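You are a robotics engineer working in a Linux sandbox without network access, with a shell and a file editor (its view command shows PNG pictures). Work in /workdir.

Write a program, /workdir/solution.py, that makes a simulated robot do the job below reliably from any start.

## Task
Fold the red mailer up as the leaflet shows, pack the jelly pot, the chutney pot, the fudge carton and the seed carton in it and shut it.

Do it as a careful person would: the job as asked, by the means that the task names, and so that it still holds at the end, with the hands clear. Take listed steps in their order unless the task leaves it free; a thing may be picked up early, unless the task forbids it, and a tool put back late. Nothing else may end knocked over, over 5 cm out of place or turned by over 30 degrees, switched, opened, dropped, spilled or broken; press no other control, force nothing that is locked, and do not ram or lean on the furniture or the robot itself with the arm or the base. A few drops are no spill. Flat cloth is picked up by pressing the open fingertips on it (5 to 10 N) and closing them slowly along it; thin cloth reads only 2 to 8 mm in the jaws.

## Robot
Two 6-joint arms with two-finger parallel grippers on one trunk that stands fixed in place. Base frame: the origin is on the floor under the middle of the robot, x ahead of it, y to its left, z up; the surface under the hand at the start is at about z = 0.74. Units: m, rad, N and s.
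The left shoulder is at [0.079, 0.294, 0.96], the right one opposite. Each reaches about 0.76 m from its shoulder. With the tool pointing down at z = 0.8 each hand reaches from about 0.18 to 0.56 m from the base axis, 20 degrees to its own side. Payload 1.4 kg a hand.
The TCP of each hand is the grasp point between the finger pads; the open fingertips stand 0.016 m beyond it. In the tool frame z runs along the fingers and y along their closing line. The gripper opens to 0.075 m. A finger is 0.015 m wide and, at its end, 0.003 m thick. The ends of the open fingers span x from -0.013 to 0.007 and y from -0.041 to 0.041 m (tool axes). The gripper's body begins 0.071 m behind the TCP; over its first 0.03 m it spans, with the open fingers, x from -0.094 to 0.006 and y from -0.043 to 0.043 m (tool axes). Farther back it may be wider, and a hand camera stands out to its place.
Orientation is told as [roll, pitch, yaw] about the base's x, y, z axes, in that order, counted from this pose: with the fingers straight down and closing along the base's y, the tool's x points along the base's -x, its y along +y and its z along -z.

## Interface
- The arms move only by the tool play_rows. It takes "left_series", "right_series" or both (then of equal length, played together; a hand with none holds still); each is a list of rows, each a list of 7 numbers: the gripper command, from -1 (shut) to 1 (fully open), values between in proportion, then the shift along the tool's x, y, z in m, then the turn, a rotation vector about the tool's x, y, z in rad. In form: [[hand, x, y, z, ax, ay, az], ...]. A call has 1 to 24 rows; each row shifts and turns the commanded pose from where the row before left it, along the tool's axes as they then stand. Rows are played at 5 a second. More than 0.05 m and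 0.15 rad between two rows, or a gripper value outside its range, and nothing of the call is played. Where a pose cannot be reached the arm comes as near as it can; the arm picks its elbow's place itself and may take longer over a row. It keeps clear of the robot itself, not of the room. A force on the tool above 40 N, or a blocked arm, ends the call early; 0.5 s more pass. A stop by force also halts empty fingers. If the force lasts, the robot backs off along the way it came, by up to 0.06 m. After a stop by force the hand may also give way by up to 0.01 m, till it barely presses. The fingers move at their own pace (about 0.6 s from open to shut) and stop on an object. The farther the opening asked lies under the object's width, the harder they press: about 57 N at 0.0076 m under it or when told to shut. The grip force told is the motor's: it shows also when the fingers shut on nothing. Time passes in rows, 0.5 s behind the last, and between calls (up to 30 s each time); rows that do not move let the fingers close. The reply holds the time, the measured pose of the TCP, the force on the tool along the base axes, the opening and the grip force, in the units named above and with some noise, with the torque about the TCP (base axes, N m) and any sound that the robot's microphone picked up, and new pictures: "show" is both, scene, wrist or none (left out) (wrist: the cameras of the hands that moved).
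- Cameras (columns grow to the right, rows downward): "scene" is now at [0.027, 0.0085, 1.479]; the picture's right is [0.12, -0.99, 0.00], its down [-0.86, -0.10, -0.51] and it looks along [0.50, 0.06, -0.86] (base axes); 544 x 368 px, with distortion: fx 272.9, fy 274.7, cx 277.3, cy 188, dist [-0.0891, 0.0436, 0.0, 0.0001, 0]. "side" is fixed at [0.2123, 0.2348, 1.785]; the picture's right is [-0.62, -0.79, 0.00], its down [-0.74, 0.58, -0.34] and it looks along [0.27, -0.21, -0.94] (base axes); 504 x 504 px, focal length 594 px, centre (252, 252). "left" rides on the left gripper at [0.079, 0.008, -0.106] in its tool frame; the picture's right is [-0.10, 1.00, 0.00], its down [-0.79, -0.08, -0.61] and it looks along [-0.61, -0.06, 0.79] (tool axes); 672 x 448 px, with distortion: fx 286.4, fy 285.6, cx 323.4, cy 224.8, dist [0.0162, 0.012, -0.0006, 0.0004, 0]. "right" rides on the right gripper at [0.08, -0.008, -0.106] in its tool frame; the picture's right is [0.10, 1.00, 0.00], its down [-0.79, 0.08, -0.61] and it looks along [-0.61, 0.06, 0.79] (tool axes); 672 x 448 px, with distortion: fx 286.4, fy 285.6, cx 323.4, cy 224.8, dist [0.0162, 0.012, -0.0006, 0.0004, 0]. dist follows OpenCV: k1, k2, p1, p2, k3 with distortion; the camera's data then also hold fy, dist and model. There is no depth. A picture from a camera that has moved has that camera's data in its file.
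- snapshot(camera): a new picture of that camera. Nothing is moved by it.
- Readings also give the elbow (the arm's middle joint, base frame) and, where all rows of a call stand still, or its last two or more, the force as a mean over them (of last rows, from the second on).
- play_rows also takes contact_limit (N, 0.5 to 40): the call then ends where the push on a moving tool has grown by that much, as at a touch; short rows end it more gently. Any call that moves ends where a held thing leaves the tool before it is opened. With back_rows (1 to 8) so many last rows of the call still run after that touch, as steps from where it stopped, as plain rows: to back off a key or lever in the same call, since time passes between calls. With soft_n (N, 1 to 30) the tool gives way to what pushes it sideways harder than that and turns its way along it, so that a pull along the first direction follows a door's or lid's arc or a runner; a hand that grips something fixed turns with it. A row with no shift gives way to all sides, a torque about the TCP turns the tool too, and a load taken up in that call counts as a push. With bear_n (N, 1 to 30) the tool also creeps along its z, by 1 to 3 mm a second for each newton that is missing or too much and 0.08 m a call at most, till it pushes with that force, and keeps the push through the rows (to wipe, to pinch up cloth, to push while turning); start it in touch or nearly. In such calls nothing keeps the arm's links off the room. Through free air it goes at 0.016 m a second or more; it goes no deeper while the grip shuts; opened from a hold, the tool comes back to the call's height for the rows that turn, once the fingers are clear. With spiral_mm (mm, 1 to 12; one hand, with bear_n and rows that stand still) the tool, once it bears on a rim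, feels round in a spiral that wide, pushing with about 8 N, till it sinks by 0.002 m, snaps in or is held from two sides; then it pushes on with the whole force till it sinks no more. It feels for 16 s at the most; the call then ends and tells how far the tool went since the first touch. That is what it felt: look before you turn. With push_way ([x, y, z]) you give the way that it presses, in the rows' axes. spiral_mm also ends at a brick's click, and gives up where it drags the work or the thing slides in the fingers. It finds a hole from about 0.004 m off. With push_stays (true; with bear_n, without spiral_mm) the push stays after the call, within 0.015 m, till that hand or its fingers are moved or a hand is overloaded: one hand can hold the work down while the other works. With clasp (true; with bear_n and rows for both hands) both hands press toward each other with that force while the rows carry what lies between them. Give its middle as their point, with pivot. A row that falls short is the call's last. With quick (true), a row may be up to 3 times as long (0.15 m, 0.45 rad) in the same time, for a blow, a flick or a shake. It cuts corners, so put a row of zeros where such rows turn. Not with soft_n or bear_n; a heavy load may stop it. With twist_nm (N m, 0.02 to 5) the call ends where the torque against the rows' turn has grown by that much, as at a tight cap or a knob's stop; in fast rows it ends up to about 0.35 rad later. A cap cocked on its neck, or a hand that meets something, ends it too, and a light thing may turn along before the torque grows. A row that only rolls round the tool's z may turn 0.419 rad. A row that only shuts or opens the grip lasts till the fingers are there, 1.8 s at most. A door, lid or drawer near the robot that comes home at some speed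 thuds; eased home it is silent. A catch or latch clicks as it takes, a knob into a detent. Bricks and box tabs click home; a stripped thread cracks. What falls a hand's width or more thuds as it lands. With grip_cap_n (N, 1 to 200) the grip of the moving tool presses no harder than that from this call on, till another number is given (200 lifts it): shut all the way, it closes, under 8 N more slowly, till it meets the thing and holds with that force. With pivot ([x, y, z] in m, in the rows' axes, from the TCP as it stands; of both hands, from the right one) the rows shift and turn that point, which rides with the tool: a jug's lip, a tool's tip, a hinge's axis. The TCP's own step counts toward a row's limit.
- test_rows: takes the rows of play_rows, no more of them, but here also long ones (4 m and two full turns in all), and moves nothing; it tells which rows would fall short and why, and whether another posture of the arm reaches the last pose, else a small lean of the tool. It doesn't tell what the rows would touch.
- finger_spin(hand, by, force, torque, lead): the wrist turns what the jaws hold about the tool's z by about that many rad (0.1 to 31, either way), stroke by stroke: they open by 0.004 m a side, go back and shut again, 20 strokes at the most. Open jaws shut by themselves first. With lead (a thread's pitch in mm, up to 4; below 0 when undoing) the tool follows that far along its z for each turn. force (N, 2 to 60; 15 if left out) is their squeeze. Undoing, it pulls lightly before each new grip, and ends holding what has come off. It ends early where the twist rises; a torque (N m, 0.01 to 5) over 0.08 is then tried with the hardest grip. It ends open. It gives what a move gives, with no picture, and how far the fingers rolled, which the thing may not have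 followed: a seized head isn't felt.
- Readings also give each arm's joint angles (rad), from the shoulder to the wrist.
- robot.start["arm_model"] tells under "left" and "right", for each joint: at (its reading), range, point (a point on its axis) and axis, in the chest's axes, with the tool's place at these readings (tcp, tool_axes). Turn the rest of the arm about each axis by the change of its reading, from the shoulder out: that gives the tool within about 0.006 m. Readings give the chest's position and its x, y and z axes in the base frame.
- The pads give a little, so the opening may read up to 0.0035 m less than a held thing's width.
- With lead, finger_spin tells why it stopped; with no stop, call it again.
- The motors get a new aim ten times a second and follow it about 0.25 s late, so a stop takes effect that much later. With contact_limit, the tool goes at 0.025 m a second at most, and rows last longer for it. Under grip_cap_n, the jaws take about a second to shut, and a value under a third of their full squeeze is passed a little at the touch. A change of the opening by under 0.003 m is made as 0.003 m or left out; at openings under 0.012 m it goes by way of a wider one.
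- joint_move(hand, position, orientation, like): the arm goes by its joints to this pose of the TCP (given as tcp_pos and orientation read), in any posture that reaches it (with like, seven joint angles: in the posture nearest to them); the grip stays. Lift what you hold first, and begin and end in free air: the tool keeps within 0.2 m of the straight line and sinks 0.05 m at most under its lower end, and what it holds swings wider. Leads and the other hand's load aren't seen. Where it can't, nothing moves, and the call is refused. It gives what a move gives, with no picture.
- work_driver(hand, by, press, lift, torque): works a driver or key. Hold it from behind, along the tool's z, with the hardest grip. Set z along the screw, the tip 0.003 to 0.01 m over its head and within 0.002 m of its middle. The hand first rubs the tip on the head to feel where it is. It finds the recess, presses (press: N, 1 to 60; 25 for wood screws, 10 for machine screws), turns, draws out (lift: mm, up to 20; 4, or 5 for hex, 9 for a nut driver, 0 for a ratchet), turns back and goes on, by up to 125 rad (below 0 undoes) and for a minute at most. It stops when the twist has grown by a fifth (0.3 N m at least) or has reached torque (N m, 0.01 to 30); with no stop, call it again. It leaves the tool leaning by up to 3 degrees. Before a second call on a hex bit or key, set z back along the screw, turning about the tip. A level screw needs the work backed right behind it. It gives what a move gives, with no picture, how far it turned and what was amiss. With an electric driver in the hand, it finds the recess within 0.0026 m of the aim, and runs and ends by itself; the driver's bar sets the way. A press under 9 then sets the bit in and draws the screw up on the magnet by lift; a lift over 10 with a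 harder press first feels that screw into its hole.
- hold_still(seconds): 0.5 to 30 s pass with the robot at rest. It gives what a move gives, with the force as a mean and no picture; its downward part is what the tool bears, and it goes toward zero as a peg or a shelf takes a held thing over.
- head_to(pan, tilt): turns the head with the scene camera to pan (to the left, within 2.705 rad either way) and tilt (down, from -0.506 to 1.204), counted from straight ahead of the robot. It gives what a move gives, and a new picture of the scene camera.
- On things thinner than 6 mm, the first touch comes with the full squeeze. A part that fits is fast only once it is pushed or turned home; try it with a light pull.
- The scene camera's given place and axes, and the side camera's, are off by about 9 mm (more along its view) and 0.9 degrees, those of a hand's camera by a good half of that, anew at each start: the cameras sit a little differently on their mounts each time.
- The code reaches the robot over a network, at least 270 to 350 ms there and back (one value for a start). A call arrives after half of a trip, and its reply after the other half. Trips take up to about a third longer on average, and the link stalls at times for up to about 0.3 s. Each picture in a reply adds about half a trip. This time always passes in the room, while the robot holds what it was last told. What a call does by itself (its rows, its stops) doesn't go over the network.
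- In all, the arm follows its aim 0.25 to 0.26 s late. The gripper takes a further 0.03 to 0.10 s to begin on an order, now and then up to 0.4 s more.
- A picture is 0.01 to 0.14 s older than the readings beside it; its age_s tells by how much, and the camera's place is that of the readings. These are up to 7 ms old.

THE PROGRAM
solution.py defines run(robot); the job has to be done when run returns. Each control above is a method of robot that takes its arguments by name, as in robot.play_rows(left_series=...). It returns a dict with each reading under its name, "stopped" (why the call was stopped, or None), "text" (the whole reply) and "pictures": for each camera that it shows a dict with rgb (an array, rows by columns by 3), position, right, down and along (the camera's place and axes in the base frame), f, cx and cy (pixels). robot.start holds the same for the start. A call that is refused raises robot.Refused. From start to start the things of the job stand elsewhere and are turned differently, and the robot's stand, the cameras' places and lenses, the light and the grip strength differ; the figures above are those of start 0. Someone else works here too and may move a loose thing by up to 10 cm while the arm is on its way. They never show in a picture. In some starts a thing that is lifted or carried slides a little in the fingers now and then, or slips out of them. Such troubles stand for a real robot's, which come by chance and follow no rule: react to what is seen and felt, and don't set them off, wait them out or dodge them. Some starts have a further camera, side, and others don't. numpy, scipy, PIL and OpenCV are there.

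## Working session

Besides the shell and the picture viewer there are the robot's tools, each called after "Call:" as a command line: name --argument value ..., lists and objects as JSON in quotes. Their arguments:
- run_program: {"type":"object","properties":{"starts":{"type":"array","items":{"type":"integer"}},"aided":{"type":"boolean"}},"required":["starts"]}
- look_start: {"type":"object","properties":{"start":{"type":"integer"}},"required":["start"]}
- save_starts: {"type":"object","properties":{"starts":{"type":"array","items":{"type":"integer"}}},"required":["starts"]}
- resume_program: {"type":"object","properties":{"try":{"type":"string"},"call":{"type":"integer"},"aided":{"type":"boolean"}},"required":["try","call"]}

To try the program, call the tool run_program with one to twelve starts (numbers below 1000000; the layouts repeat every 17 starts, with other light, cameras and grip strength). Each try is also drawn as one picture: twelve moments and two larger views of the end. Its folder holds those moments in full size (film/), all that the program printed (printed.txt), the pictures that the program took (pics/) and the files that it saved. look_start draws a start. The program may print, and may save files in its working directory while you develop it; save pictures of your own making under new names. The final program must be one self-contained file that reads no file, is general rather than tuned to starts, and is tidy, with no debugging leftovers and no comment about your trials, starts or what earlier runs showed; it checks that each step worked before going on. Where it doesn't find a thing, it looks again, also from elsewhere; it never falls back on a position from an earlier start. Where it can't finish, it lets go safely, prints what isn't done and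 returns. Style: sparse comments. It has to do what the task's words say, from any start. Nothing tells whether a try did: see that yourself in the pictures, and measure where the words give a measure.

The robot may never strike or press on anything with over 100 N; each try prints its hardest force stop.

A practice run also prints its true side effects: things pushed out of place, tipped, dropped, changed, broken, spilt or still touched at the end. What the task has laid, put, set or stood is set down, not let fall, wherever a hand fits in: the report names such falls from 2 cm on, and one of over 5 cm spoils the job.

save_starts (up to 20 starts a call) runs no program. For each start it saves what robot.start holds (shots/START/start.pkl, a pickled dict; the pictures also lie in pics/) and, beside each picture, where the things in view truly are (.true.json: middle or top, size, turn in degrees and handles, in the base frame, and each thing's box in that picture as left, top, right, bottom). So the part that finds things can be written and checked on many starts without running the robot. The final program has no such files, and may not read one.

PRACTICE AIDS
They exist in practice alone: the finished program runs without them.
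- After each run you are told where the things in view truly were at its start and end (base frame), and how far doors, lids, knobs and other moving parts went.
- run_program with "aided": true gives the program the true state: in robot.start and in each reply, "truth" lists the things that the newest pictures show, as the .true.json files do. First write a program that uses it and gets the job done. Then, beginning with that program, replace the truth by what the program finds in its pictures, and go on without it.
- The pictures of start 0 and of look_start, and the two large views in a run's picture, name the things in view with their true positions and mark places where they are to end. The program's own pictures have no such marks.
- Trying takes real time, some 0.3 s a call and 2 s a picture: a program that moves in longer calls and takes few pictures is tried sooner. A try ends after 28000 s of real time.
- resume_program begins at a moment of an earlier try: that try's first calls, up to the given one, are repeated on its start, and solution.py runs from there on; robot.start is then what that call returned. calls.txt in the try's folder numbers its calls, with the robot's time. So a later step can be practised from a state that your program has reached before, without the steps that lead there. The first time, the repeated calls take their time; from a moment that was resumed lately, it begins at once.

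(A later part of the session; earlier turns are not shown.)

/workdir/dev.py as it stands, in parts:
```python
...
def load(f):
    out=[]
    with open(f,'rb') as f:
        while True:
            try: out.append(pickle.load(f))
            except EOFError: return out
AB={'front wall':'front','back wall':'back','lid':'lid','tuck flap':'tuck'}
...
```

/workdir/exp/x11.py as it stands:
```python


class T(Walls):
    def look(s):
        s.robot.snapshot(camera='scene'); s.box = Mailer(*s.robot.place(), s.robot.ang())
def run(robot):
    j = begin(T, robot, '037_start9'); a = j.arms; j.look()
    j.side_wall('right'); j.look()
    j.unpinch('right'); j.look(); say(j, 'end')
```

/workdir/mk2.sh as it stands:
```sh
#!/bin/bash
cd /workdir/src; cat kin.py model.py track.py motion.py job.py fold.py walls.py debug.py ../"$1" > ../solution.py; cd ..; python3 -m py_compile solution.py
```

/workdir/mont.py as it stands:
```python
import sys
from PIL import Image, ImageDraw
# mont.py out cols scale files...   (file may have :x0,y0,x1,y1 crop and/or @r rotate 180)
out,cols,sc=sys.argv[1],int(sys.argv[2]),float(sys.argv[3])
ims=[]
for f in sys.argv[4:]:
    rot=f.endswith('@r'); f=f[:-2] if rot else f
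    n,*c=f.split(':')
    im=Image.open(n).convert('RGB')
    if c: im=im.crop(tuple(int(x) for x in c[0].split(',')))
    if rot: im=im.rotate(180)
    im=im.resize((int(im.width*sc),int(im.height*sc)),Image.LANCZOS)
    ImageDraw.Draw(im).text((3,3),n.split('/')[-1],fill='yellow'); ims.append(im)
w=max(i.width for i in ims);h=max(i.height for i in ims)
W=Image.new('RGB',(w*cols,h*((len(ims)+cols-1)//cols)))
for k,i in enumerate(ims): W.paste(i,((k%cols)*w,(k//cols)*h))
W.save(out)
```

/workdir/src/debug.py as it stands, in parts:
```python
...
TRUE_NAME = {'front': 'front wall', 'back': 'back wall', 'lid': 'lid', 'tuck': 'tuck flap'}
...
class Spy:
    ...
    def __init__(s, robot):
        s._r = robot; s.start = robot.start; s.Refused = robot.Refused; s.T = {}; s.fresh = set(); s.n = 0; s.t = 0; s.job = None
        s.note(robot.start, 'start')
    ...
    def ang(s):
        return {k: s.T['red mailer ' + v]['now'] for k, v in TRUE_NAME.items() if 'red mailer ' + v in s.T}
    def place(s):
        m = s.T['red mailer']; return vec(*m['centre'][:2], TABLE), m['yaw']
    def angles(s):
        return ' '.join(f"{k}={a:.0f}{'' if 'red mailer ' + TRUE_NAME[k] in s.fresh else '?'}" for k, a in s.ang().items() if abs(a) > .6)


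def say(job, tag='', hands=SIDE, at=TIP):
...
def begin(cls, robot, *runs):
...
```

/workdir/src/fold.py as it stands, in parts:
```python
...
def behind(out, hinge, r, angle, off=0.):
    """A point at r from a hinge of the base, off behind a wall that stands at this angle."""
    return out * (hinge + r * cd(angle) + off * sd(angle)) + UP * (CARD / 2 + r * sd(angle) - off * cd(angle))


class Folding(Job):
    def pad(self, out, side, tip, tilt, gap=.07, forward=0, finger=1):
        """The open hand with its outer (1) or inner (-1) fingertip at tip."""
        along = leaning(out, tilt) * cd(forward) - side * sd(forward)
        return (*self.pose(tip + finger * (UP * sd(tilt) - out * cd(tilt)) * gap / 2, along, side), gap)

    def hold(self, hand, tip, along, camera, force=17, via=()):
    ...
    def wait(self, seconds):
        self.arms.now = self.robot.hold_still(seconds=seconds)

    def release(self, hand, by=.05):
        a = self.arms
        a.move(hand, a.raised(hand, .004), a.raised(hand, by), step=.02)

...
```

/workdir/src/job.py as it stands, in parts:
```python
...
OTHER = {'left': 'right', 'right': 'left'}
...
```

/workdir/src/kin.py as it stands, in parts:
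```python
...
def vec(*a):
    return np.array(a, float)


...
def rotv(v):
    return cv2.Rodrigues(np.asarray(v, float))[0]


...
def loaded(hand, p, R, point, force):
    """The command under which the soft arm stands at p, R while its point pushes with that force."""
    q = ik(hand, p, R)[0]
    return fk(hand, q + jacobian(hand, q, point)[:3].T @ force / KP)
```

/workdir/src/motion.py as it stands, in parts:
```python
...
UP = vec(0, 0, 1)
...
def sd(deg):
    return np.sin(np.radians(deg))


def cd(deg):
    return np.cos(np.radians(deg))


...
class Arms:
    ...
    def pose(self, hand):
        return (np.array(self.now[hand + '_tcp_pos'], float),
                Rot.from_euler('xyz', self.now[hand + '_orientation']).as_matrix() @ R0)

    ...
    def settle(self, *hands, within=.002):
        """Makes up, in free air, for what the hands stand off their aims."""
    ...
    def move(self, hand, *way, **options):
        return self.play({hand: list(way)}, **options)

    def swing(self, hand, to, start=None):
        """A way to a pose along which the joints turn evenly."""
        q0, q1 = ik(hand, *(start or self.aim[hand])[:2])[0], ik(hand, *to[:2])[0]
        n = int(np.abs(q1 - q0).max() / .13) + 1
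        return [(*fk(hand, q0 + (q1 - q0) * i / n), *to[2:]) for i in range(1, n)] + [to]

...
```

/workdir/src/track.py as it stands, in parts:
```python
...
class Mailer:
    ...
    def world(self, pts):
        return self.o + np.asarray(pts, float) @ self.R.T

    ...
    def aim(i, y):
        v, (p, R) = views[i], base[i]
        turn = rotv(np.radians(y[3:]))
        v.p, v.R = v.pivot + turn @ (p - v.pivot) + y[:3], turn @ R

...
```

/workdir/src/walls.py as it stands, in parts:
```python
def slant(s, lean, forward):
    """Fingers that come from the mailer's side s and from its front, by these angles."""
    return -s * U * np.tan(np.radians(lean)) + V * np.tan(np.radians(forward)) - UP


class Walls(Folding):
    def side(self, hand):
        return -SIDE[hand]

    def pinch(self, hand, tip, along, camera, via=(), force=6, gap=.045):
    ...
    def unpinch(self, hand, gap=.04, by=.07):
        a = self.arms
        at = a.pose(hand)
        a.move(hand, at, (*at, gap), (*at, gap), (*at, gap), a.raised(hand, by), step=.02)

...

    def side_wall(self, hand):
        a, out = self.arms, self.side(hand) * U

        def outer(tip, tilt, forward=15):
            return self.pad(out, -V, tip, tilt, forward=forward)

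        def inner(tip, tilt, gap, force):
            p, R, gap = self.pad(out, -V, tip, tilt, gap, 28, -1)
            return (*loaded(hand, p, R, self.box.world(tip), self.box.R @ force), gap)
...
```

```bash
cd /workdir
python3 - <<'E'
s=open('src/walls.py').read()
i=s.index("    def side_wall")
s=s[:i]+'''    def tipped(self, pose, out, angle):
        """A holding hand's pose with the mailer's side `out` raised by that angle."""
        m = self.box
        turn, pivot = rotv(m.R @ np.cross(out, UP) * np.radians(angle)), m.world(-out * .16)
        return pivot + turn @ (pose[0] - pivot) + UP * .004, turn @ pose[1]

    def side_wall(self, hand):
        a, out, holder = self.arms, self.side(hand) * U, OTHER[hand]

        def inner(tip, tilt, gap, force=0 * U, forward=28):
            p, R, gap = self.pad(out, -V, tip, tilt, gap, forward, -1)
            return (*loaded(hand, p, R, self.box.world(tip), self.box.R @ force), gap)

        def rolled(bend, tilt, gap, push):
            normal = out * cd(bend) + UP * sd(bend)
            tip = (out * (.103 - .0068 * sd(bend / 2) - .038 * sd(bend)) + .003 * normal
                   + UP * (.0597 + .0068 * cd(bend / 2) + .038 * cd(bend)))
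            return inner(tip, tilt, gap, -push * (UP * sd(bend) + out * max(0, cd(bend))))

        a.move(hand, *a.swing(hand, inner(out * .25 + UP * .06, 48, 0, forward=10)), inner(out * .245 + UP * .008, 48, 0, forward=10))
        a.settle(hand)
        down, level = a.aim[holder], a.pose(holder)
        a.move(holder, level, self.tipped(level, out, 4.5), self.tipped(level, out, 4.5), step=.01)
        say(self, 'tipped')  #D
        a.move(hand, inner(out * .208 + UP * .008, 48, 0, forward=10), step=.012)
        say(self, 'under')  #D
        a.move(holder, level, down, step=.01)
        say(self, 'down')  #D
        for x in (15, 30, 45, 60, 75, 90):
            a.move(hand, inner(behind(out, .103, .1, x, .005), 48 - x / 20, x / 90 * .04, 1.3 * (UP * cd(x) - out * sd(x)), 10 + x / 5), step=.012)
            say(self, f'up{x}', [hand])  #D
        for x in ((22, 42, .055, 3), (45, 40, .06, 3), (68, 35, .06, 3), (90, 30, .058, 3), (112, 18, .049, 3), (135, 8, .04, 3),
                  (160, 0, .026, 3), (180, 0, .012, 0)):
            a.move(hand, rolled(*x), step=.008)
            if x[0] in (45, 90, 135): self.robot.snapshot(camera='scene')  #D
            say(self, f'roll{x[0]}', [hand])  #D
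        at = self.pose(out * .0995 + UP * .022, slant(0, 0, 28), -V)
        a.move(hand, (*at, 0), (*at, 0), (*at, 0))
        say(self, 'shut', [hand])  #D
        a.move(hand, loaded(hand, *at, self.box.world(out * .0995), -UP * 8))
        say(self, 'pressed', [hand])  #D
'''
open('src/walls.py','w').write(s)
s=open('src/debug.py').read()
s=s.replace('''        return ' '.join(f"{k}={a:.0f}{'' if 'red mailer ' + TRUE_NAME[k] in s.fresh else '?'}" for k, a in s.ang().items() if abs(a) > .6)''',
'''        old, s.told = getattr(s, 'told', {}), dict(getattr(s, 'told', {}))
        new = {k: a for k, a in s.ang().items() if abs(a - old.get(k, 0)) > 1.4}; s.told.update(new)
        return ' '.join(f"{k}={a:.0f}" for k, a in new.items())''')
s=s.replace("s.job = None","s.job = None; s.told = {}")
open('src/debug.py','w').write(s)
E
./mk2.sh exp/x11.py
```

```text
(no output)
```

Call:
resume_program --try "runs/037_start9" --call 133 --aided true

```text
start 9: the program ran to its end; ended at 369 s after 28 calls; force stops 0; side effects: gift mailer front is still touched; picture: runs/039_start9/film.png
truly, at the start (base frame, m): red mailer middle [0.377, -0.114, 0.741], turned -80.0 degrees; jelly pot middle [0.328, 0.328, 0.756], turned -15.0 degrees; red mailer inside top [0.381, -0.114, 0.743], turned -80.0 degrees; chutney pot middle [0.538, 0.393, 0.756], turned 62.0 degrees; fudge carton middle [0.326, -0.467, 0.75], turned 87.0 degrees; seed carton middle [0.398, -0.538, 0.749], turned -38.0 degrees; red mailer left front ear middle [0.27, -0.005, 0.741], turned to -0.0 degrees (shut 90.0, open 0.0); red mailer left wall top middle [0.349, 0.048, 0.741], turned to 0.0 degrees (shut 90.0, open 0.0); red mailer left inner wall middle [0.343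, 0.079, 0.741], turned to 0.0 degrees (shut 90.0, open 0.0); red mailer left outer wall middle [0.354, 0.016, 0.741], turned to -0.0 degrees (shut 90.0, open 0.0); red mailer front wall middle [0.291, -0.13, 0.741], turned to 0.0 degrees (shut 90.0, open 0.0); red mailer left back ear middle [0.441, 0.025, 0.741], turned to 0.0 degrees (shut 90.0, open 0.0); red mailer right front ear middle [0.314, -0.253, 0.741], turned to -0.0 degrees (shut 90.0, open 0.0); red mailer right outer wall middle [0.4, -0.245, 0.741], turned to -0.0 degrees (shut 90.0, open 0.0); red mailer right wall top middle [0.406, -0.277, 0.741], turned to 0.0 degrees (shut 90.0, open 0.0); red mailer right inner wall middle [0.412, -0.308, 0.741], turned to 0.0 degrees (shut 90.0, open 0.0)
truly, at the end (base frame, m): red mailer middle [0.4, -0.002, 0.742], turned -90.0 degrees; jelly pot middle [0.328, 0.328, 0.756], turned -15.0 degrees; red mailer inside top [0.404, -0.002, 0.743], turned -90.0 degrees; chutney pot middle [0.538, 0.393, 0.756], turned 62.0 degrees; fudge carton middle [0.326, -0.467, 0.75], turned 87.0 degrees; seed carton middle [0.398, -0.538, 0.749], turned -38.0 degrees; red mailer left front ear middle [0.364, 0.098, 0.772], turned to 89.6 degrees (shut 90.0, open 0.0); red mailer front wall middle [0.338, -0.002, 0.77], turned to 83.7 degrees (shut 90.0, open 0.0); red mailer right inner wall middle [0.399, -0.119, 0.809], turned to 65.0 degrees (shut 90.0, open 0.0); red mailer right wall top middle [0.399, -0.143, 0.79], turned to 30.5 degrees (shut 90.0, open 0.0); red mailer right lid wing middle [0.48, -0.116, 0.856], turned to -1.3 degrees (shut 90.0, open 0.0); red mailer right front ear middle [0.363, -0.103, 0.772], turned to 88.6 degrees (shut 90.0, open 0.0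); red mailer right back ear middle [0.44, -0.105, 0.775], turned to 84.0 degrees (shut 90.0, open 0.0); red mailer right outer wall middle [0.399, -0.124, 0.764], turned to 51.2 degrees (shut 90.0, open 0.0); red mailer left outer wall middle [0.401, 0.13, 0.742], turned to 0.7 degrees (shut 90.0, open 0.0); red mailer left back ear middle [0.446, 0.113, 0.773], turned to 52.2 degrees (shut 90.0, open 0.0)
truly, parts that move: red mailer left front ear turns from 90 (shut) to 0 (open) degrees: -0 at the start, -0 to 89.6 on the way, 89.6 at the end; red mailer left wall top turns from 90 (shut) to 0 (open) degrees: 0 at the start, 0 to 0.2 on the way, 0.2 at the end; red mailer left inner wall turns from 90 (shut) to 0 (open) degrees: 0 at the start, 0 to 0 on the way, 0 at the end; red mailer left outer wall turns from 90 (shut) to 0 (open) degrees: -0 at the start, -0 to 3 on the way, 0.7 at the end; red mailer front wall turns from 90 (shut) to 0 (open) degrees: 0 at the start, 0 to 84.6 on the way, 83.7 at the end; red mailer left back ear turns from 90 (shut) to 0 (open) degrees: 0 at the start, 0 to 52.2 on the way, 52.2 at the end; red mailer right front ear turns from 90 (shut) to 0 (open) degrees: -0 at the start, -0 to 97.8 on the way, 88.6 at the end; red mailer right outer wall turns from 90 (shut) to 0 (open) degrees: -0 at the start, -0 to 91.1 on the way, 51.2 at the end
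#4 tipped l[-59 -64  36] F[-0.5 -0.3  1.8] g2 r[244  -2   7] F[-0.1  0.3 -0.3] g0 | M[-1 -2 11] y-1 t5 | front=80 back=73 lid=7 fearR=89 bearR=84 fearL=90 bearL=52 outerL=3
#5 under l[-60 -63  36] F[-0.1 -0.2  1.5] g2 r[211   1   7] F[-1.9  0.2 -1.5] g0 | M[-3 -2 11] y-1 t4 | 
#6 down l[-60 -64  25] F[ 0.  -0.5 -4.4] g2 r[211   1   7] F[-1.3 -0.1 -0.8] g0 | M[-3 -2  2] y-1 t0 | front=84 outerR=7 topR=4 innerR=3 outerL=1
#7 up15 r[207   3  21] F[-2.4 -0.3 -0.7] g6 | M[-3 -2  2] y0 t0 | outerR=12 topR=8 innerR=7
#8 up30 r[197   4  44] F[-0.5 -0.5  0.6] g14 | M[-3 -2  2] y0 t0 | outerR=24 topR=11 innerR=10
#9 up45 r[184   4  63] F[-1.5 -0.1 -0.1] g20 | M[-3 -2  2] y0 t1 | outerR=37 topR=9 innerR=8
#10 up60 r[167   4  78] F[-2.   0.1 -1. ] g26 | M[-3 -2  2] y0 t1 | outerR=51
#11 up75 r[145   3  88] F[-1.6 -0.  -1.1] g34 | M[-3 -2  2] y0 t0 | outerR=66
#12 up90 r[121   1  91] F[-1.8  0.4 -1.9] g39 | M[-3 -2  2] y0 t0 | bearR=86 outerR=81 topR=7
#13 roll22 r[107  -5  83] F[-1.  -0.1 -0.9] g55 | M[-3 -2  2] y0 t0 | fearR=90 bearR=91 outerR=90 topR=9
#15 roll45 r[96 -2 76] F[-2.2  1.1 -3.6] g60 | M[-3 -2  1] y0 t0 | fearR=96 bearR=93 topR=21 innerR=14
#16 roll68 r[88 -2 66] F[-2.1  1.6 -5.8] g60 | M[-3 -2  1] y0 t0 | bearR=96 topR=42
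#18 roll90 r[84 -2 54] F[-2.1  2.7 -8.6] g58 | M[-3 -2  1] y0 t0 | fearR=90 bearR=100 topR=62 innerR=16
#19 roll112 r[82 -2 47] F[-1.3  2.9 -9. ] g49 | M[-3 -2  1] y0 t0 | fearR=98 bearR=98 topR=49 innerR=57
#21 roll135 r[80  2 42] F[ 0.6  2.3 -6.5] g40 | M[-3 -1  1] y0 t0 | fearR=90 bearR=94 topR=40 innerR=83
#22 roll160 r[84  2 40] F[ 0.9  4.4 -8.4] g28 | M[-3 -1  1] y0 t0 | bearR=90 topR=33 innerR=106
#23 roll180 r[87  4 41] F[ -0.1   6.5 -12.7] g26 | M[-4 -1  1] y0 t0 | back=74 topR=31 innerR=110
#24 shut r[88  4 41] F[ -0.1   6.3 -12.2] g25 | M[-4 -1  1] y0 t0 | innerR=113
#25 pressed r[89  2 39] F[ -0.3   5.8 -19.2] g23 | M[-4 -1  1] y0 t0 | back=76 topR=33
#28 end l[-56 -63  25] F[ 0.1 -0.5 -4.4] g2 r[ 92   3 111] F[ 0.1  1.1 -1.7] g40 | M[0 0 2] y0 t0 | fearR=89 bearR=84 outerR=51 topR=30 innerR=65
```

```bash
cd /workdir; ls runs/039_start9/pics runs/039_start9/film; python3 mont.py tmp/a.png 3 2.5 $(ls runs/039_start9/pics/*scene.png | sed 's/$/:230,110,400,260/')
```

```text
runs/039_start9/film:
00_328s.png
01_331s.png
02_331s.png
03_349s.png
04_353s.png
05_356s.png
06_356s.png
07_359s.png
08_365s.png
09_368s.png
10_368s.png
11_369s.png

runs/039_start9/pics:
173_scene.json
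173_scene.png
188_scene.json
188_scene.png
191_scene.json
191_scene.png
194_scene.json
194_scene.png
199_scene.json
199_scene.png
201_scene.json
201_scene.png
```

View /workdir/tmp/a.png

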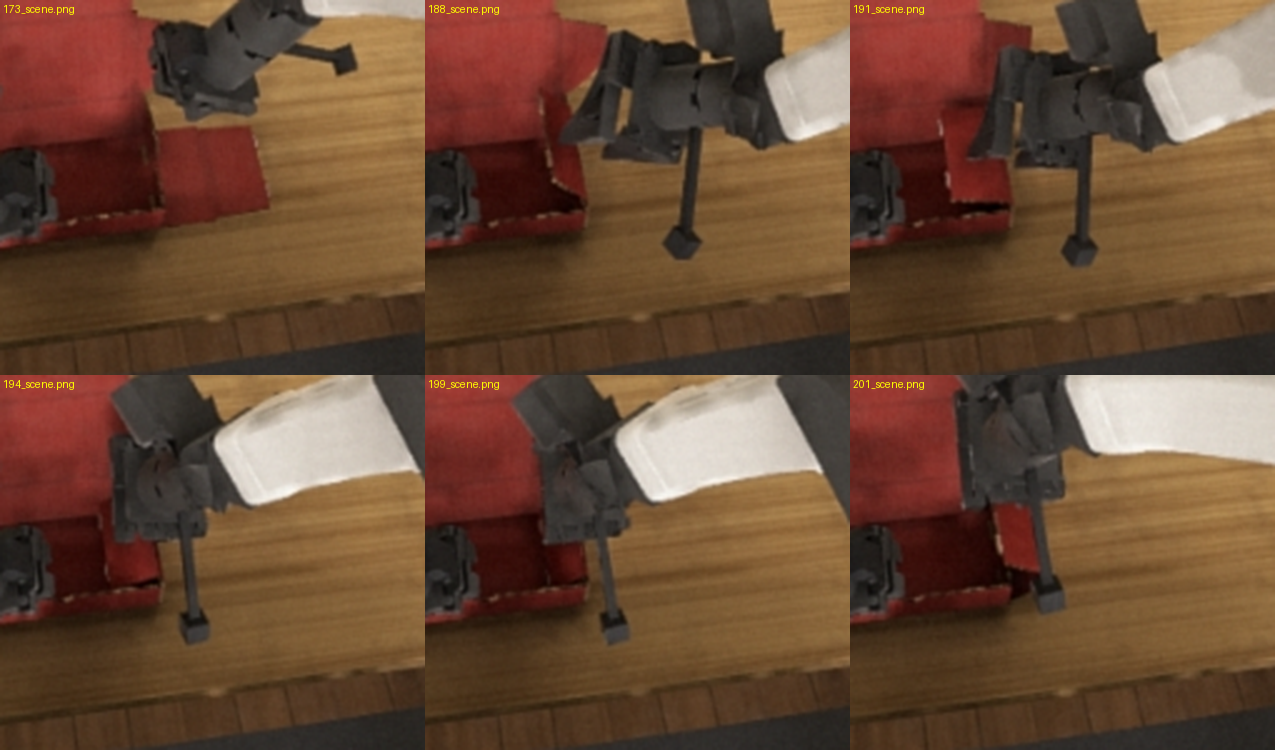

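```bash
cd /workdir; cat > tmp/angs.py <<'E'
import sys; sys.path.insert(0,'/workdir')
from dev import *
L=load(sys.argv[1]+'/log.pkl'); a,b=int(sys.argv[2]),int(sys.argv[3]); keys=sys.argv[4:]
for d in L[a:b+1]:
    T={AB[t['name'][11:]]:t['now'] for t in d['r'].get('truth') or [] if 'now' in t}
    print(d['n'],d['call'][:4],' '.join(f"{k}={T.get(k,'-')}" for k in keys), d['r'].get('right_finger_force'),d['r'].get('left_finger_force'))
E
python3 tmp/angs.py runs/039_start9 11 28 back front lid bearR fearR outerR topR innerR
```

```text
11 play back=- front=84.1 lid=- bearR=84.0 fearR=88.6 outerR=66.0 topR=8.1 innerR=7.2 0.1 52.8
12 play back=- front=83.8 lid=- bearR=86.2 fearR=88.5 outerR=80.7 topR=7.4 innerR=6.6 0.1 52.8
13 play back=- front=83.8 lid=- bearR=90.8 fearR=90.1 outerR=90.4 topR=9.0 innerR=7.7 0.1 53.2
14 play back=- front=83.8 lid=- bearR=93.1 fearR=96.5 outerR=91.0 topR=20.7 innerR=13.7 0.4 52.8
15 snap back=- front=83.8 lid=- bearR=93.1 fearR=96.5 outerR=91.0 topR=20.7 innerR=13.7 None None
16 play back=- front=83.8 lid=- bearR=96.0 fearR=96.5 outerR=91.0 topR=41.6 innerR=13.6 0.4 52.8
17 play back=- front=83.8 lid=- bearR=100.4 fearR=90.1 outerR=90.4 topR=61.7 innerR=16.3 0.7 52.7
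18 snap back=- front=83.8 lid=- bearR=100.4 fearR=90.1 outerR=90.4 topR=61.7 innerR=16.3 None None
19 play back=73.6 front=83.8 lid=- bearR=98.4 fearR=97.8 outerR=91.1 topR=48.7 innerR=57.2 0.3 52.9
20 play back=73.6 front=83.8 lid=- bearR=94.0 fearR=90.0 outerR=90.4 topR=40.5 innerR=82.6 1.5 53.0
21 snap back=73.6 front=83.8 lid=- bearR=94.0 fearR=90.0 outerR=90.4 topR=40.4 innerR=82.7 None None
22 play back=74.0 front=83.7 lid=- bearR=89.5 fearR=89.4 outerR=89.4 topR=33.0 innerR=106.5 27.2 53.0
23 play back=74.5 front=83.7 lid=- bearR=89.3 fearR=89.4 outerR=89.4 topR=30.8 innerR=110.2 42.1 52.9
24 play back=75.2 front=83.7 lid=- bearR=89.4 fearR=89.5 outerR=89.5 topR=31.0 innerR=112.6 43.6 53.2
25 play back=75.9 front=83.6 lid=- bearR=89.4 fearR=89.5 outerR=89.6 topR=32.6 innerR=113.9 44.1 53.4
26 snap back=76.0 front=83.6 lid=- bearR=89.4 fearR=89.5 outerR=89.5 topR=33.1 innerR=113.9 None None
27 play back=- front=83.7 lid=- bearR=84.0 fearR=88.6 outerR=51.2 topR=30.5 innerR=65.0 0.0 53.1
28 snap back=- front=83.7 lid=- bearR=84.0 fearR=88.6 outerR=51.2 topR=30.5 innerR=65.0 None None
```

```bash
cd /workdir
python3 - <<'E'
s=open('src/walls.py').read()
s=s.replace('''    def tipped(self''','''    def right_walls(self, hand):
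        """Sets the held front wall upright and pushes the back wall up from behind."""
        a, s, holder, m = self.arms, self.side(hand), OTHER[hand], self.box
        turn, pivot = rotv(-m.R @ U * np.radians(89 - m.ang['front'])), m.world(-.059 * V)
        a.move(holder, (pivot + turn @ (a.aim[holder][0] - pivot), turn @ a.aim[holder][1]))

        def at(u, v, z=.09):
            return (*self.pose(vec(s * u, v, z), slant(s, 48, 0), -V), 0)

        a.move(hand, *a.swing(hand, at(.22, .11, .12)), at(.1, .115))
        a.move(hand, at(.1, .035), step=.012)
        say(self, 'righted')  #D
        self.wait(1)
        a.move(hand, at(.1, .1), step=.008)
        a.move(hand, at(.22, .11, .12))
        self.robot.snapshot(camera='scene')  #D
        say(self, 'let go')  #D

    def tipped(self''')
open('src/walls.py','w').write(s)
E
sed -i "s/    j.side_wall('right'); j.look()/    j.right_walls('right'); j.look(); j.side_wall('right'); j.look()/" exp/x11.py
./mk2.sh exp/x11.py
```

```text
(no output)
```

Call:
resume_program --try "runs/037_start9" --call 133 --aided true

```text
start 9: the program ran to its end; ended at 385 s after 36 calls; force stops 0; side effects: gift mailer front is still touched; picture: runs/040_start9/film.png
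truly, at the start (base frame, m): red mailer middle [0.377, -0.114, 0.741], turned -80.0 degrees; jelly pot middle [0.328, 0.328, 0.756], turned -15.0 degrees; red mailer inside top [0.381, -0.114, 0.743], turned -80.0 degrees; chutney pot middle [0.538, 0.393, 0.756], turned 62.0 degrees; fudge carton middle [0.326, -0.467, 0.75], turned 87.0 degrees; seed carton middle [0.398, -0.538, 0.749], turned -38.0 degrees; red mailer left front ear middle [0.27, -0.005, 0.741], turned to -0.0 degrees (shut 90.0, open 0.0); red mailer left wall top middle [0.349, 0.048, 0.741], turned to 0.0 degrees (shut 90.0, open 0.0); red mailer left inner wall middle [0.343, 0.079, 0.741], turned to 0.0 degrees (shut 90.0, open 0.0); red mailer left outer wall middle [0.354, 0.016, 0.741], turned to -0.0 degrees (shut 90.0, open 0.0); red mailer front wall middle [0.291, -0.13, 0.741], turned to 0.0 degrees (shut 90.0, open 0.0); red mailer left back ear middle [0.441, 0.025, 0.741], turned to 0.0 degrees (shut 90.0, open 0.0); red mailer right front ear middle [0.314, -0.253, 0.741], turned to -0.0 degrees (shut 90.0, open 0.0); red mailer right outer wall middle [0.4, -0.245, 0.741], turned to -0.0 degrees (shut 90.0, open 0.0); red mailer right wall top middle [0.406, -0.277, 0.741], turned to 0.0 degrees (shut 90.0, open 0.0); red mailer right inner wall middle [0.412, -0.308, 0.741], turned to 0.0 degrees (shut 90.0, open 0.0)
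truly, at the end (base frame, m): red mailer middle [0.401, -0.003, 0.742], turned -91.0 degrees; jelly pot middle [0.328, 0.328, 0.756], turned -15.0 degrees; red mailer inside top [0.405, -0.003, 0.743], turned -91.0 degrees; chutney pot middle [0.538, 0.393, 0.756], turned 62.0 degrees; fudge carton middle [0.326, -0.467, 0.75], turned 87.0 degrees; seed carton middle [0.398, -0.538, 0.749], turned -38.0 degrees; red mailer right wall top middle [0.399, -0.103, 0.801], turned to 73.1 degrees (shut 90.0, open 0.0); red mailer left front ear middle [0.369, 0.098, 0.77], turned to 89.6 degrees (shut 90.0, open 0.0); red mailer front wall middle [0.341, -0.002, 0.77], turned to 88.3 degrees (shut 90.0, open 0.0); red mailer right lid wing middle [0.462, -0.118, 0.858], turned to 1.4 degrees (shut 90.0, open 0.0); red mailer right inner wall middle [0.399, -0.099, 0.773], turned to 105.9 degrees (shut 90.0, open 0.0); red mailer right outer wall middle [0.399, -0.106, 0.771], turned to 89.7 degrees (shut 90.0, open 0.0); red mailer right front ear middle [0.365, -0.102, 0.77], turned to 89.5 degrees (shut 90.0, open 0.0); red mailer right back ear middle [0.435, -0.104, 0.772], turned to 89.6 degrees (shut 90.0, open 0.0); red mailer left outer wall middle [0.403, 0.13, 0.742], turned to 0.8 degrees (shut 90.0, open 0.0); red mailer left back ear middle [0.445, 0.112, 0.772], turned to 52.2 degrees (shut 90.0, open 0.0)
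truly, parts that move: red mailer left front ear turns from 90 (shut) to 0 (open) degrees: -0 at the start, -0 to 89.6 on the way, 89.6 at the end; red mailer left wall top turns from 90 (shut) to 0 (open) degrees: 0 at the start, 0 to 0.1 on the way, 0.1 at the end; red mailer left inner wall turns from 90 (shut) to 0 (open) degrees: 0 at the start, 0 to 0 on the way, 0 at the end; red mailer left outer wall turns from 90 (shut) to 0 (open) degrees: -0 at the start, -0 to 3.5 on the way, 0.8 at the end; red mailer front wall turns from 90 (shut) to 0 (open) degrees: 0 at the start, 0 to 89.3 on the way, 88.3 at the end; red mailer left back ear turns from 90 (shut) to 0 (open) degrees: 0 at the start, 0 to 52.2 on the way, 52.2 at the end; red mailer right front ear turns from 90 (shut) to 0 (open) degrees: -0 at the start, -0 to 90.1 on the way, 89.5 at the end; red mailer right outer wall turns from 90 (shut) to 0 (open) degrees: -0 at the start, -0 to 90.4 on the way, 89.7 at the end
#4 righted l[-56 -61  27] F[-0.9 -1.  -3.1] g2 r[100  51  94] F[-0.7 -2.  -1.3] g0 | M[ 1 -2  1] y-1 t0 | front=88 back=73 lid=9 fearR=89 bearR=84 wingR=4 fearL=90 bearL=52
#8 let go l[-56 -61  27] F[-0.9 -0.9 -3.2] g2 r[222 112 121] F[-1.7  0.7 -1.8] g0 | M[ 1 -2  1] y-1 t0 | back=82 wingR=2
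#12 tipped l[-59 -59  39] F[-0.3 -0.3  1.1] g2 r[244   0   7] F[ 0.3 -0.1  0. ] g0 | M[-2  0 12] y-1 t5 | front=85 outerL=3
#13 under l[-60 -59  38] F[ 0.1 -0.3  0.6] g2 r[210   2   7] F[-0.9  0.1 -0.6] g0 | M[-4  1 12] y0 t5 | 
#14 down l[-60 -60  27] F[-0.3 -1.  -3.7] g2 r[209   2   7] F[-0.5  0.  -0.2] g0 | M[-5  1  1] y0 t0 | front=88 outerR=7 topR=4 innerR=3 outerL=1
#15 up15 r[205   4  22] F[-1.6  0.  -0.2] g6 | M[-5  1  2] y0 t0 | outerR=12 topR=9 innerR=8
#16 up30 r[195   5  44] F[ 0.  -0.8  0.9] g14 | M[-5  1  2] y0 t0 | outerR=24
#17 up45 r[183   4  63] F[ 0.  -0.8  1. ] g20 | M[-5  1  2] y0 t1 | outerR=37
#18 up60 r[166   4  78] F[-1.2 -0.1  0.2] g26 | M[-5  1  2] y0 t0 | outerR=51
#19 up75 r[145   4  88] F[-1.7 -0.  -1.4] g34 | M[-5  1  2] y0 t0 | outerR=65
#20 up90 r[121   2  91] F[-2.2  0.7 -1.7] g39 | M[-5  1  2] y0 t0 | bearR=87 outerR=80
#21 roll22 r[107  -5  82] F[-0.6 -0.2 -0.3] g55 | M[-5  1  2] y0 t0 | fearR=90 bearR=90 outerR=90
#23 roll45 r[98 -2 73] F[-1.7  0.5 -2.5] g60 | M[-5  1  1] y0 t0 | topR=21 innerR=13
#24 roll68 r[87 -2 64] F[ 0.3  0.  -2. ] g60 | M[-5  1  1] y0 t0 | bearR=92 topR=44
#26 roll90 r[82 -2 52] F[ 1.1  0.2 -2.6] g58 | M[-5  1  1] y0 t0 | bearR=95 topR=68
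#27 roll112 r[81 -2 45] F[-0.   1.9 -6.2] g49 | M[-5  1  1] y0 t0 | bearR=98 topR=75 innerR=31
#29 roll135 r[81  1 37] F[ 0.6  1.6 -5.1] g40 | M[-5  1  1] y0 t0 | bearR=93 innerR=55
#30 roll160 r[86  3 29] F[ 0.7  1.2 -3.6] g26 | M[-5  1  1] y0 t0 | bearR=89 outerR=88 innerR=80
  >>#31 ['stopped in row 1 (right hand): the held thing left the tool; the commanded pose is now the measured one']
#31 roll180 r[92  4 29] F[-0.   0.1 -0.3] g11 | M[-5  1  2] y0 t0 | topR=69 innerR=107
#32 shut r[95  4 28] F[-0.5  2.2 -6.1] g9 | M[-5  2  2] y0 t0 | topR=74
#33 pressed r[94  2 27] F[ -0.2   1.9 -12.7] g9 | M[-4  2  2] y0 t0 | 
#36 end l[-54 -61  28] F[-0.3 -1.  -4.6] g2 r[100  -1  96] F[-0.1 -1.   2.2] g40 | M[0 0 2] y0 t0 | innerR=106
```

```bash
cd /workdir; python3 - <<'E'
from dev import *
L=load('runs/040_start9/log.pkl')
for d in L[29:35]:
    r=d['r']; print(d['n'],[k for k in r if not k.startswith(('left','right'))],r.get('right_finger_gap'),r.get('right_finger_force'))
print(L[31]['r']['text']); print(L[32]['r']['text'][-600:])
print([t for t in L[-1]['r']['truth'] if 'right inner' in t['name'] or t['name'] in('red mailer','red mailer inside')])
E
python3 tmp/angs.py runs/040_start9 24 36 back front lid bearR fearR outerR topR innerR; grep -il "click" runs/*/printed.txt
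```

```text
29 ['stopped', 'text', 'taken', 'truth', 'pictures'] None None
30 ['stopped', 'text', 't', 'chest position', 'chest axes', 'head pan, tilt', 'truth', 'pictures'] 0.0258 0.5
31 ['stopped', 'text', 't', 'chest position', 'chest axes', 'head pan, tilt', 'stopped in row 1 (right hand)', 'truth', 'pictures'] 0.0112 1.6
32 ['stopped', 'text', 't', 'chest position', 'chest axes', 'head pan, tilt', 'truth', 'pictures'] 0.0088 52.0
33 ['stopped', 'text', 't', 'chest position', 'chest axes', 'head pan, tilt', 'truth', 'pictures'] 0.0088 52.4
34 ['stopped', 'text', 'taken', 'truth', 'pictures'] None None
t: 377.9
left_tcp_pos: [0.3414, 0.0614, 0.7815]
left_orientation: [-0.099, -0.569, -1.517]
left_contact_force: [0.4, 0.6, -0.2]
left_moment: [0.01, 0.01, 0.02]
left_finger_gap: 0.0024
left_finger_force: 53.1
left_joint angles: [0.562, 0.504, 0.0, 2.075, 0.297, 1.054, -0.913]
left_elbow: [0.185, 0.221, 1.1908]
right_tcp_pos: [0.3936, -0.0996, 0.7832]
right_orientation: [0.016, -0.499, -0.021]
right_contact_force: [0.1, 0.3, 0.4]
right_moment: [0.01, -0.01, 0.01]
right_finger_gap: 0.0112
right_finger_force: 1.6
right_joint angles: [0.597, 0.483, 0.0, 2.101, 0.131, 1.838, 0.555]
right_elbow: [0.178, -0.22, 1.194]
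right joints allow a turn about the tool's z of: [1.396, -2.793]
chest position: [-0.0, -0.0001, 0.9601]
chest axes: [[1.0, 0.0, 0.0], [0.0, 1.0, 0.0], [0.0, 0.0, 1.0]]
head pan, tilt: [-0.147, 1.117]
stopped in row 1 (right hand): the held thing left the tool; the commanded pose is now the measured one
913]
left_elbow: [0.185, 0.221, 1.1908]
right_tcp_pos: [0.3939, -0.1017, 0.7824]
right_orientation: [0.007, -0.501, -0.018]
right_contact_force: [0.8, 3.9, 5.3]
right_mean force: [1.44, 4.04, 5.56]
right_moment: [-0.54, 0.54, -0.17]
right_finger_gap: 0.0088
right_finger_force: 52.0
right_joint angles: [0.595, 0.483, 0.0, 2.105, 0.127, 1.845, 0.552]
right_elbow: [0.178, -0.22, 1.194]
right joints allow a turn about the tool's z of: [1.396, -2.793]
chest position: [-0.0001, -0.0, 0.9601]
chest axes: [[1.0, 0.0, 0.0001], [0.0, 1.0, -0.0001], [-0.0001, 0.0001, 1.0]]
head pan, tilt: [-0.147, 1.117]
[{'name': 'red mailer', 'centre': [0.401, -0.003, 0.742], 'size': [0.206, 0.118, 0.003], 'yaw': -91.0, 'tilt': 0, 'foot_top_z': [0.74, 0.743]}, {'name': 'red mailer inside', 'top': [0.405, -0.003, 0.743], 'size': [0.162, 0.091], 'yaw': -91.0}, {'name': 'red mailer right inner wall', 'centre': [0.399, -0.099, 0.773], 'handles': [[0.399, -0.099, 0.752]], 'moves': 'turns', 'axis': [-1.0, 0.02, 0.0], 'pivot': [0.399, -0.1, 0.802], 'now': 105.9, 'shut_open': [90.0, 0.0]}]
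24 play back=- front=88.5 lid=- bearR=91.9 fearR=90.1 outerR=90.4 topR=44.5 innerR=13.4 1.1 53.2
25 play back=- front=88.5 lid=- bearR=94.7 fearR=89.8 outerR=90.3 topR=67.8 innerR=14.5 0.5 53.4
26 snap back=- front=88.5 lid=- bearR=94.9 fearR=89.8 outerR=90.3 topR=68.1 innerR=14.3 None None
27 play back=- front=88.5 lid=- bearR=98.1 fearR=90.1 outerR=90.4 topR=74.6 innerR=31.2 0.5 53.1
28 play back=81.8 front=88.5 lid=- bearR=93.2 fearR=89.5 outerR=89.7 topR=75.4 innerR=54.8 0.9 53.6
29 snap back=81.9 front=88.5 lid=- bearR=93.0 fearR=89.5 outerR=89.6 topR=75.5 innerR=54.8 None None
30 play back=82.2 front=88.5 lid=- bearR=89.2 fearR=89.4 outerR=88.4 topR=75.8 innerR=79.6 0.5 53.3
31 play back=- front=88.6 lid=- bearR=89.8 fearR=89.5 outerR=89.7 topR=69.0 innerR=107.4 1.6 53.1
32 play back=- front=88.3 lid=- bearR=89.5 fearR=89.5 outerR=89.8 topR=73.7 innerR=106.5 52.0 53.2
33 play back=- front=88.4 lid=- bearR=89.5 fearR=89.5 outerR=89.8 topR=73.6 innerR=106.6 52.4 52.8
34 snap back=- front=88.4 lid=- bearR=89.5 fearR=89.5 outerR=89.8 topR=73.6 innerR=106.6 None None
35 play back=- front=88.3 lid=- bearR=89.6 fearR=89.5 outerR=89.7 topR=73.1 innerR=105.9 0.1 52.8
36 snap back=- front=88.3 lid=- bearR=89.6 fearR=89.5 outerR=89.7 topR=73.1 innerR=105.9 None None
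```

View /workdir/runs/040_start9/film.png

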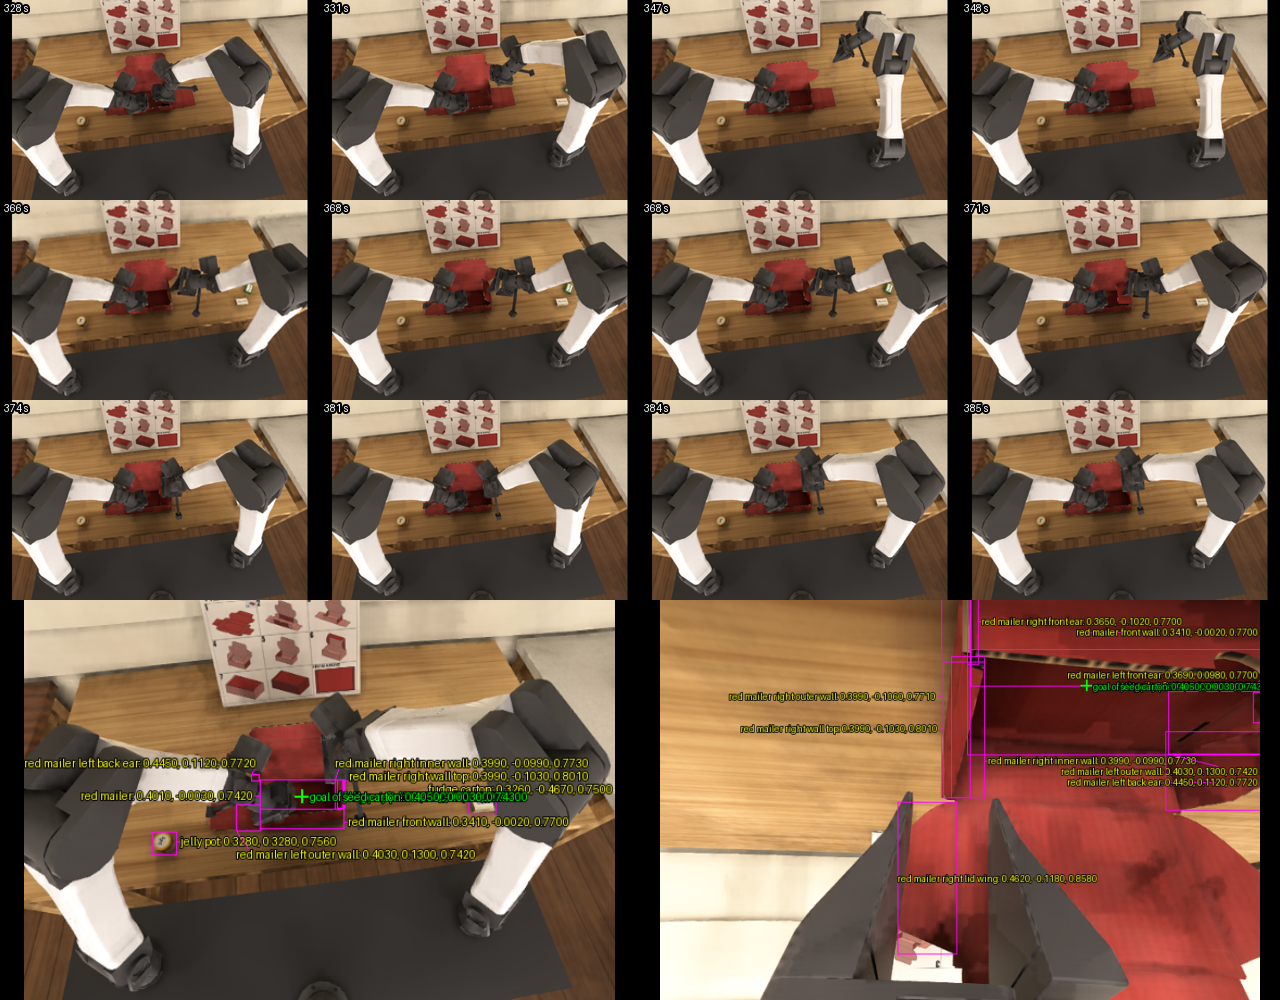

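```bash
cd /workdir
cat > exp/x12.py <<'E'


class T(Walls):
    def look(s):
        s.robot.snapshot(camera='scene'); s.box = Mailer(*s.robot.place(), s.robot.ang())
def run(robot):
    j = begin(T, robot, '040_start9'); a = j.arms; j.look()
    j.pinch('right', vec(.0995, -.01, .03), slant(0, 0, 30), -V, force=8)
    j.unpinch('left'); j.look()
    hand, s = 'left', -1
    def at(u, v, z=.075):
        return (*j.pose(vec(s * u, v, z), slant(s, 48, 0), -V), 0)
    a.move(hand, j.pose(vec(-.22, -.05, .12), slant(s, 40, 0), -U - V), *a.swing(hand, at(.22, .11, .12)), at(.08, .1))
    for v in (.06, .05, .04, .03):
        a.move(hand, at(.08, v), step=.012); j.robot.snapshot(camera='left'); j.robot.snapshot(camera='right'); say(j, f'v{v}')
    p, R = a.aim['right']
    a.move('right', (p, R, .02), (p, R, .02), (p, R, .02)); j.robot.snapshot(camera='left'); j.robot.snapshot(camera='right'); say(j, 'open')
    a.move('right', (p, R, 0), (p, R, 0), (p, R, 0)); j.robot.snapshot(camera='left'); j.robot.snapshot(camera='right'); say(j, 'shut')
    a.move(hand, at(.08, .055), step=.012)
    j.unpinch('right'); j.robot.snapshot(camera='right'); say(j, 'free')
    j.hold('right', vec(.0995, 0, .062), slant(0, 0, 30), -V, force=20); j.robot.snapshot(camera='right'); j.robot.snapshot(camera='left'); say(j, 'pressed')
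    a.move(hand, at(.08, .1)); j.release('right'); j.robot.snapshot(camera='left'); j.robot.snapshot(camera='right'); say(j, 'end')
E
./mk2.sh exp/x12.py; python3 mont.py tmp/a.png 1 2.2 runs/040_start9/pics/$(ls runs/040_start9/pics | grep scene.png | tail -1):140,0,340,100
```

```text
(no output)
```

Call:
resume_program --try "runs/040_start9" --call 168 --aided true

```text
start 9: the program ran to its end; ended at 433 s after 40 calls; force stops 0; side effects: none; picture: runs/041_start9/film.png
truly, at the start (base frame, m): red mailer middle [0.377, -0.114, 0.741], turned -80.0 degrees; jelly pot middle [0.328, 0.328, 0.756], turned -15.0 degrees; red mailer inside top [0.381, -0.114, 0.743], turned -80.0 degrees; chutney pot middle [0.538, 0.393, 0.756], turned 62.0 degrees; fudge carton middle [0.326, -0.467, 0.75], turned 87.0 degrees; seed carton middle [0.398, -0.538, 0.749], turned -38.0 degrees; red mailer left front ear middle [0.27, -0.005, 0.741], turned to -0.0 degrees (shut 90.0, open 0.0); red mailer left wall top middle [0.349, 0.048, 0.741], turned to 0.0 degrees (shut 90.0, open 0.0); red mailer left inner wall middle [0.343, 0.079, 0.741], turned to 0.0 degrees (shut 90.0, open 0.0); red mailer left outer wall middle [0.354, 0.016, 0.741], turned to -0.0 degrees (shut 90.0, open 0.0); red mailer front wall middle [0.291, -0.13, 0.741], turned to 0.0 degrees (shut 90.0, open 0.0); red mailer left back ear middle [0.441, 0.025, 0.741], turned to 0.0 degrees (shut 90.0, open 0.0); red mailer right front ear middle [0.314, -0.253, 0.741], turned to -0.0 degrees (shut 90.0, open 0.0); red mailer right outer wall middle [0.4, -0.245, 0.741], turned to -0.0 degrees (shut 90.0, open 0.0); red mailer right wall top middle [0.406, -0.277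, 0.741], turned to 0.0 degrees (shut 90.0, open 0.0); red mailer right inner wall middle [0.412, -0.308, 0.741], turned to 0.0 degrees (shut 90.0, open 0.0)
truly, at the end (base frame, m): red mailer middle [0.365, -0.055, 0.741], turned -89.0 degrees; jelly pot middle [0.328, 0.328, 0.756], turned -15.0 degrees; red mailer inside top [0.369, -0.055, 0.743], turned -89.0 degrees; chutney pot middle [0.538, 0.393, 0.756], turned 62.0 degrees; fudge carton middle [0.326, -0.467, 0.75], turned 87.0 degrees; seed carton middle [0.398, -0.538, 0.749], turned -38.0 degrees; red mailer right front ear middle [0.331, -0.156, 0.772], turned to 89.9 degrees (shut 90.0, open 0.0); red mailer right wall top middle [0.367, -0.155, 0.801], turned to 71.8 degrees (shut 90.0, open 0.0); red mailer right inner wall middle [0.367, -0.152, 0.773], turned to 107.1 degrees (shut 90.0, open 0.0); red mailer right outer wall middle [0.368, -0.159, 0.771], turned to 89.8 degrees (shut 90.0, open 0.0); red mailer left lid wing middle [0.419, 0.059, 0.858], turned to 1.4 degrees (shut 90.0, open 0.0); red mailer front wall middle [0.303, -0.056, 0.77], turned to 82.9 degrees (shut 90.0, open 0.0); red mailer right lid wing middle [0.424, -0.167, 0.858], turned to 1.3 degrees (shut 90.0, open 0.0); red mailer left back ear middle [0.402, 0.062, 0.769], turned to 51.9 degrees (shut 90.0, open 0.0); red mailer lid middle [0.422, -0.054, 0.857], turned to 2.8 degrees (shut 90.0, open 0.0); red mailer back wall middle [0.424, -0.054, 0.771], turned to 89.8 degrees (shut 90.0, open 0.0)
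truly, parts that move: red mailer left front ear turns from 90 (shut) to 0 (open) degrees: -0 at the start, -0 to 89.6 on the way, 89.6 at the end; red mailer left wall top turns from 90 (shut) to 0 (open) degrees: 0 at the start, 0 to 0.1 on the way, 0.1 at the end; red mailer left inner wall turns from 90 (shut) to 0 (open) degrees: 0 at the start, 0 to 0 on the way, 0 at the end; red mailer left outer wall turns from 90 (shut) to 0 (open) degrees: -0 at the start, -0 to 3.5 on the way, 0.7 at the end; red mailer front wall turns from 90 (shut) to 0 (open) degrees: 0 at the start, 0 to 89.3 on the way, 82.9 at the end; red mailer left back ear turns from 90 (shut) to 0 (open) degrees: 0 at the start, 0 to 52.2 on the way, 51.9 at the end; red mailer right front ear turns from 90 (shut) to 0 (open) degrees: -0 at the start, -0 to 90.1 on the way, 89.9 at the end; red mailer right outer wall turns from 90 (shut) to 0 (open) degrees: -0 at the start, -0 to 90.4 on the way, 89.8 at the end
#5 pinch r[ 99 -12  25] F[ 0.6 -1.4 -4.7] g9 | M[1 0 2] y0 t0 | front=88 back=82 lid=9 fearR=90 bearR=90 outerR=90 topR=74 innerR=106 fearL=90 bearL=52
#12 v0.06 l[-70  79 103] F[-1.1 -2.4 -4.4] g0 r[ 99 -11  25] F[ 0.6 -1.7 -3.9] g8 | M[0 0 3] y0 t1 | lid=7
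#15 v0.05 l[-70  68 102] F[-1.5 -2.7 -4.1] g0 r[ 99 -11  25] F[ 0.6 -1.7 -3.9] g8 | M[0 0 3] y0 t1 | lid=9 wingL=2
#18 v0.04 l[-70  61 101] F[-1.8 -3.3 -3.9] g0 r[ 99 -11  25] F[ 0.5 -1.6 -4.1] g8 | M[ 0 -1  3] y1 t1 | 
#21 v0.03 l[-71  56 101] F[-1.9 -4.2 -3.7] g0 r[ 99 -11  25] F[ 0.5 -1.3 -4.7] g8 | M[ 0 -3  3] y2 t1 | lid=11
#24 open l[-71  51 100] F[-1.8 -3.1 -3.3] g0 r[113 -35   7] F[ 0.1 -0.7  0.6] g20 | M[  8 -12   1] y4 t0 | front=83 back=91 lid=5
#27 shut l[-71  50 100] F[-1.8 -3.1 -3.3] g0 r[112 -35   8] F[ 0.3 -0.3  0.3] g8 | M[ 11 -12   1] y3 t0 | 
#30 free l[-70  69 103] F[-2.1 -2.2 -2.9] g0 r[112 -35  78] F[ 0.  -0.1  0.6] g39 | M[  9 -10   1] y3 t0 | topR=72
#34 hold r[136 -73  10] F[ 0.7 -0.1  1.1] g0 | M[ 52 -33   1] y2 t0 | lid=3
#36 pressed l[-70  70 103] F[-2.1 -2.2 -2.9] g0 r[136 -73  10] F[ 0.7 -0.1  1.1] g0 | M[ 52 -33   1] y2 t0 | 
#40 end l[-67 114 108] F[-2.4 -2.3 -3.5] g0 r[135 -73  61] F[ 0.2  0.1 -0.6] g0 | M[ 52 -34   1] y2 t0 | back=90
```

```bash
cd /workdir; cat > exp/x12.py <<'E'


class T(Walls):
    def look(s):
        s.robot.snapshot(camera='scene'); s.box = Mailer(*s.robot.place(), s.robot.ang())
def run(robot):
    j = begin(T, robot, '040_start9'); a = j.arms; j.look()
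    def see(tag):
        j.robot.snapshot(camera='right'); j.robot.snapshot(camera='left'); say(j, tag, ['right'])
    j.hold('right', vec(.0985, -.005, .063), slant(0, 0, 30), -V, force=10); see('p10')
    at = j.pose(vec(.0985, -.005, .063), slant(0, 0, 30), -V)
    for f in (20, 30):
        a.move('right', loaded('right', *at, j.box.world((.0985, -.005, .063)), -UP * f), step=.01); see(f'p{f}')
    j.release('right'); see('free')
    a.move('right', j.pose(vec(.22, 0, .13), slant(1, 30, 10), -V))
    j.right_walls('right'); j.look()
    a.move('right', j.pose(vec(.22, 0, .13), slant(1, 30, 10), -V)); see('righted')
    j.hold('right', vec(.0985, -.005, .063), slant(0, 0, 30), -V, force=10); see('p10')
    at = j.pose(vec(.0985, -.005, .063), slant(0, 0, 30), -V)
    for f in (20, 30):
        a.move('right', loaded('right', *at, j.box.world((.0985, -.005, .063)), -UP * f), step=.01); see(f'p{f}')
    j.release('right'); see('free')
E
./mk2.sh exp/x12.py
```

```text
(no output)
```

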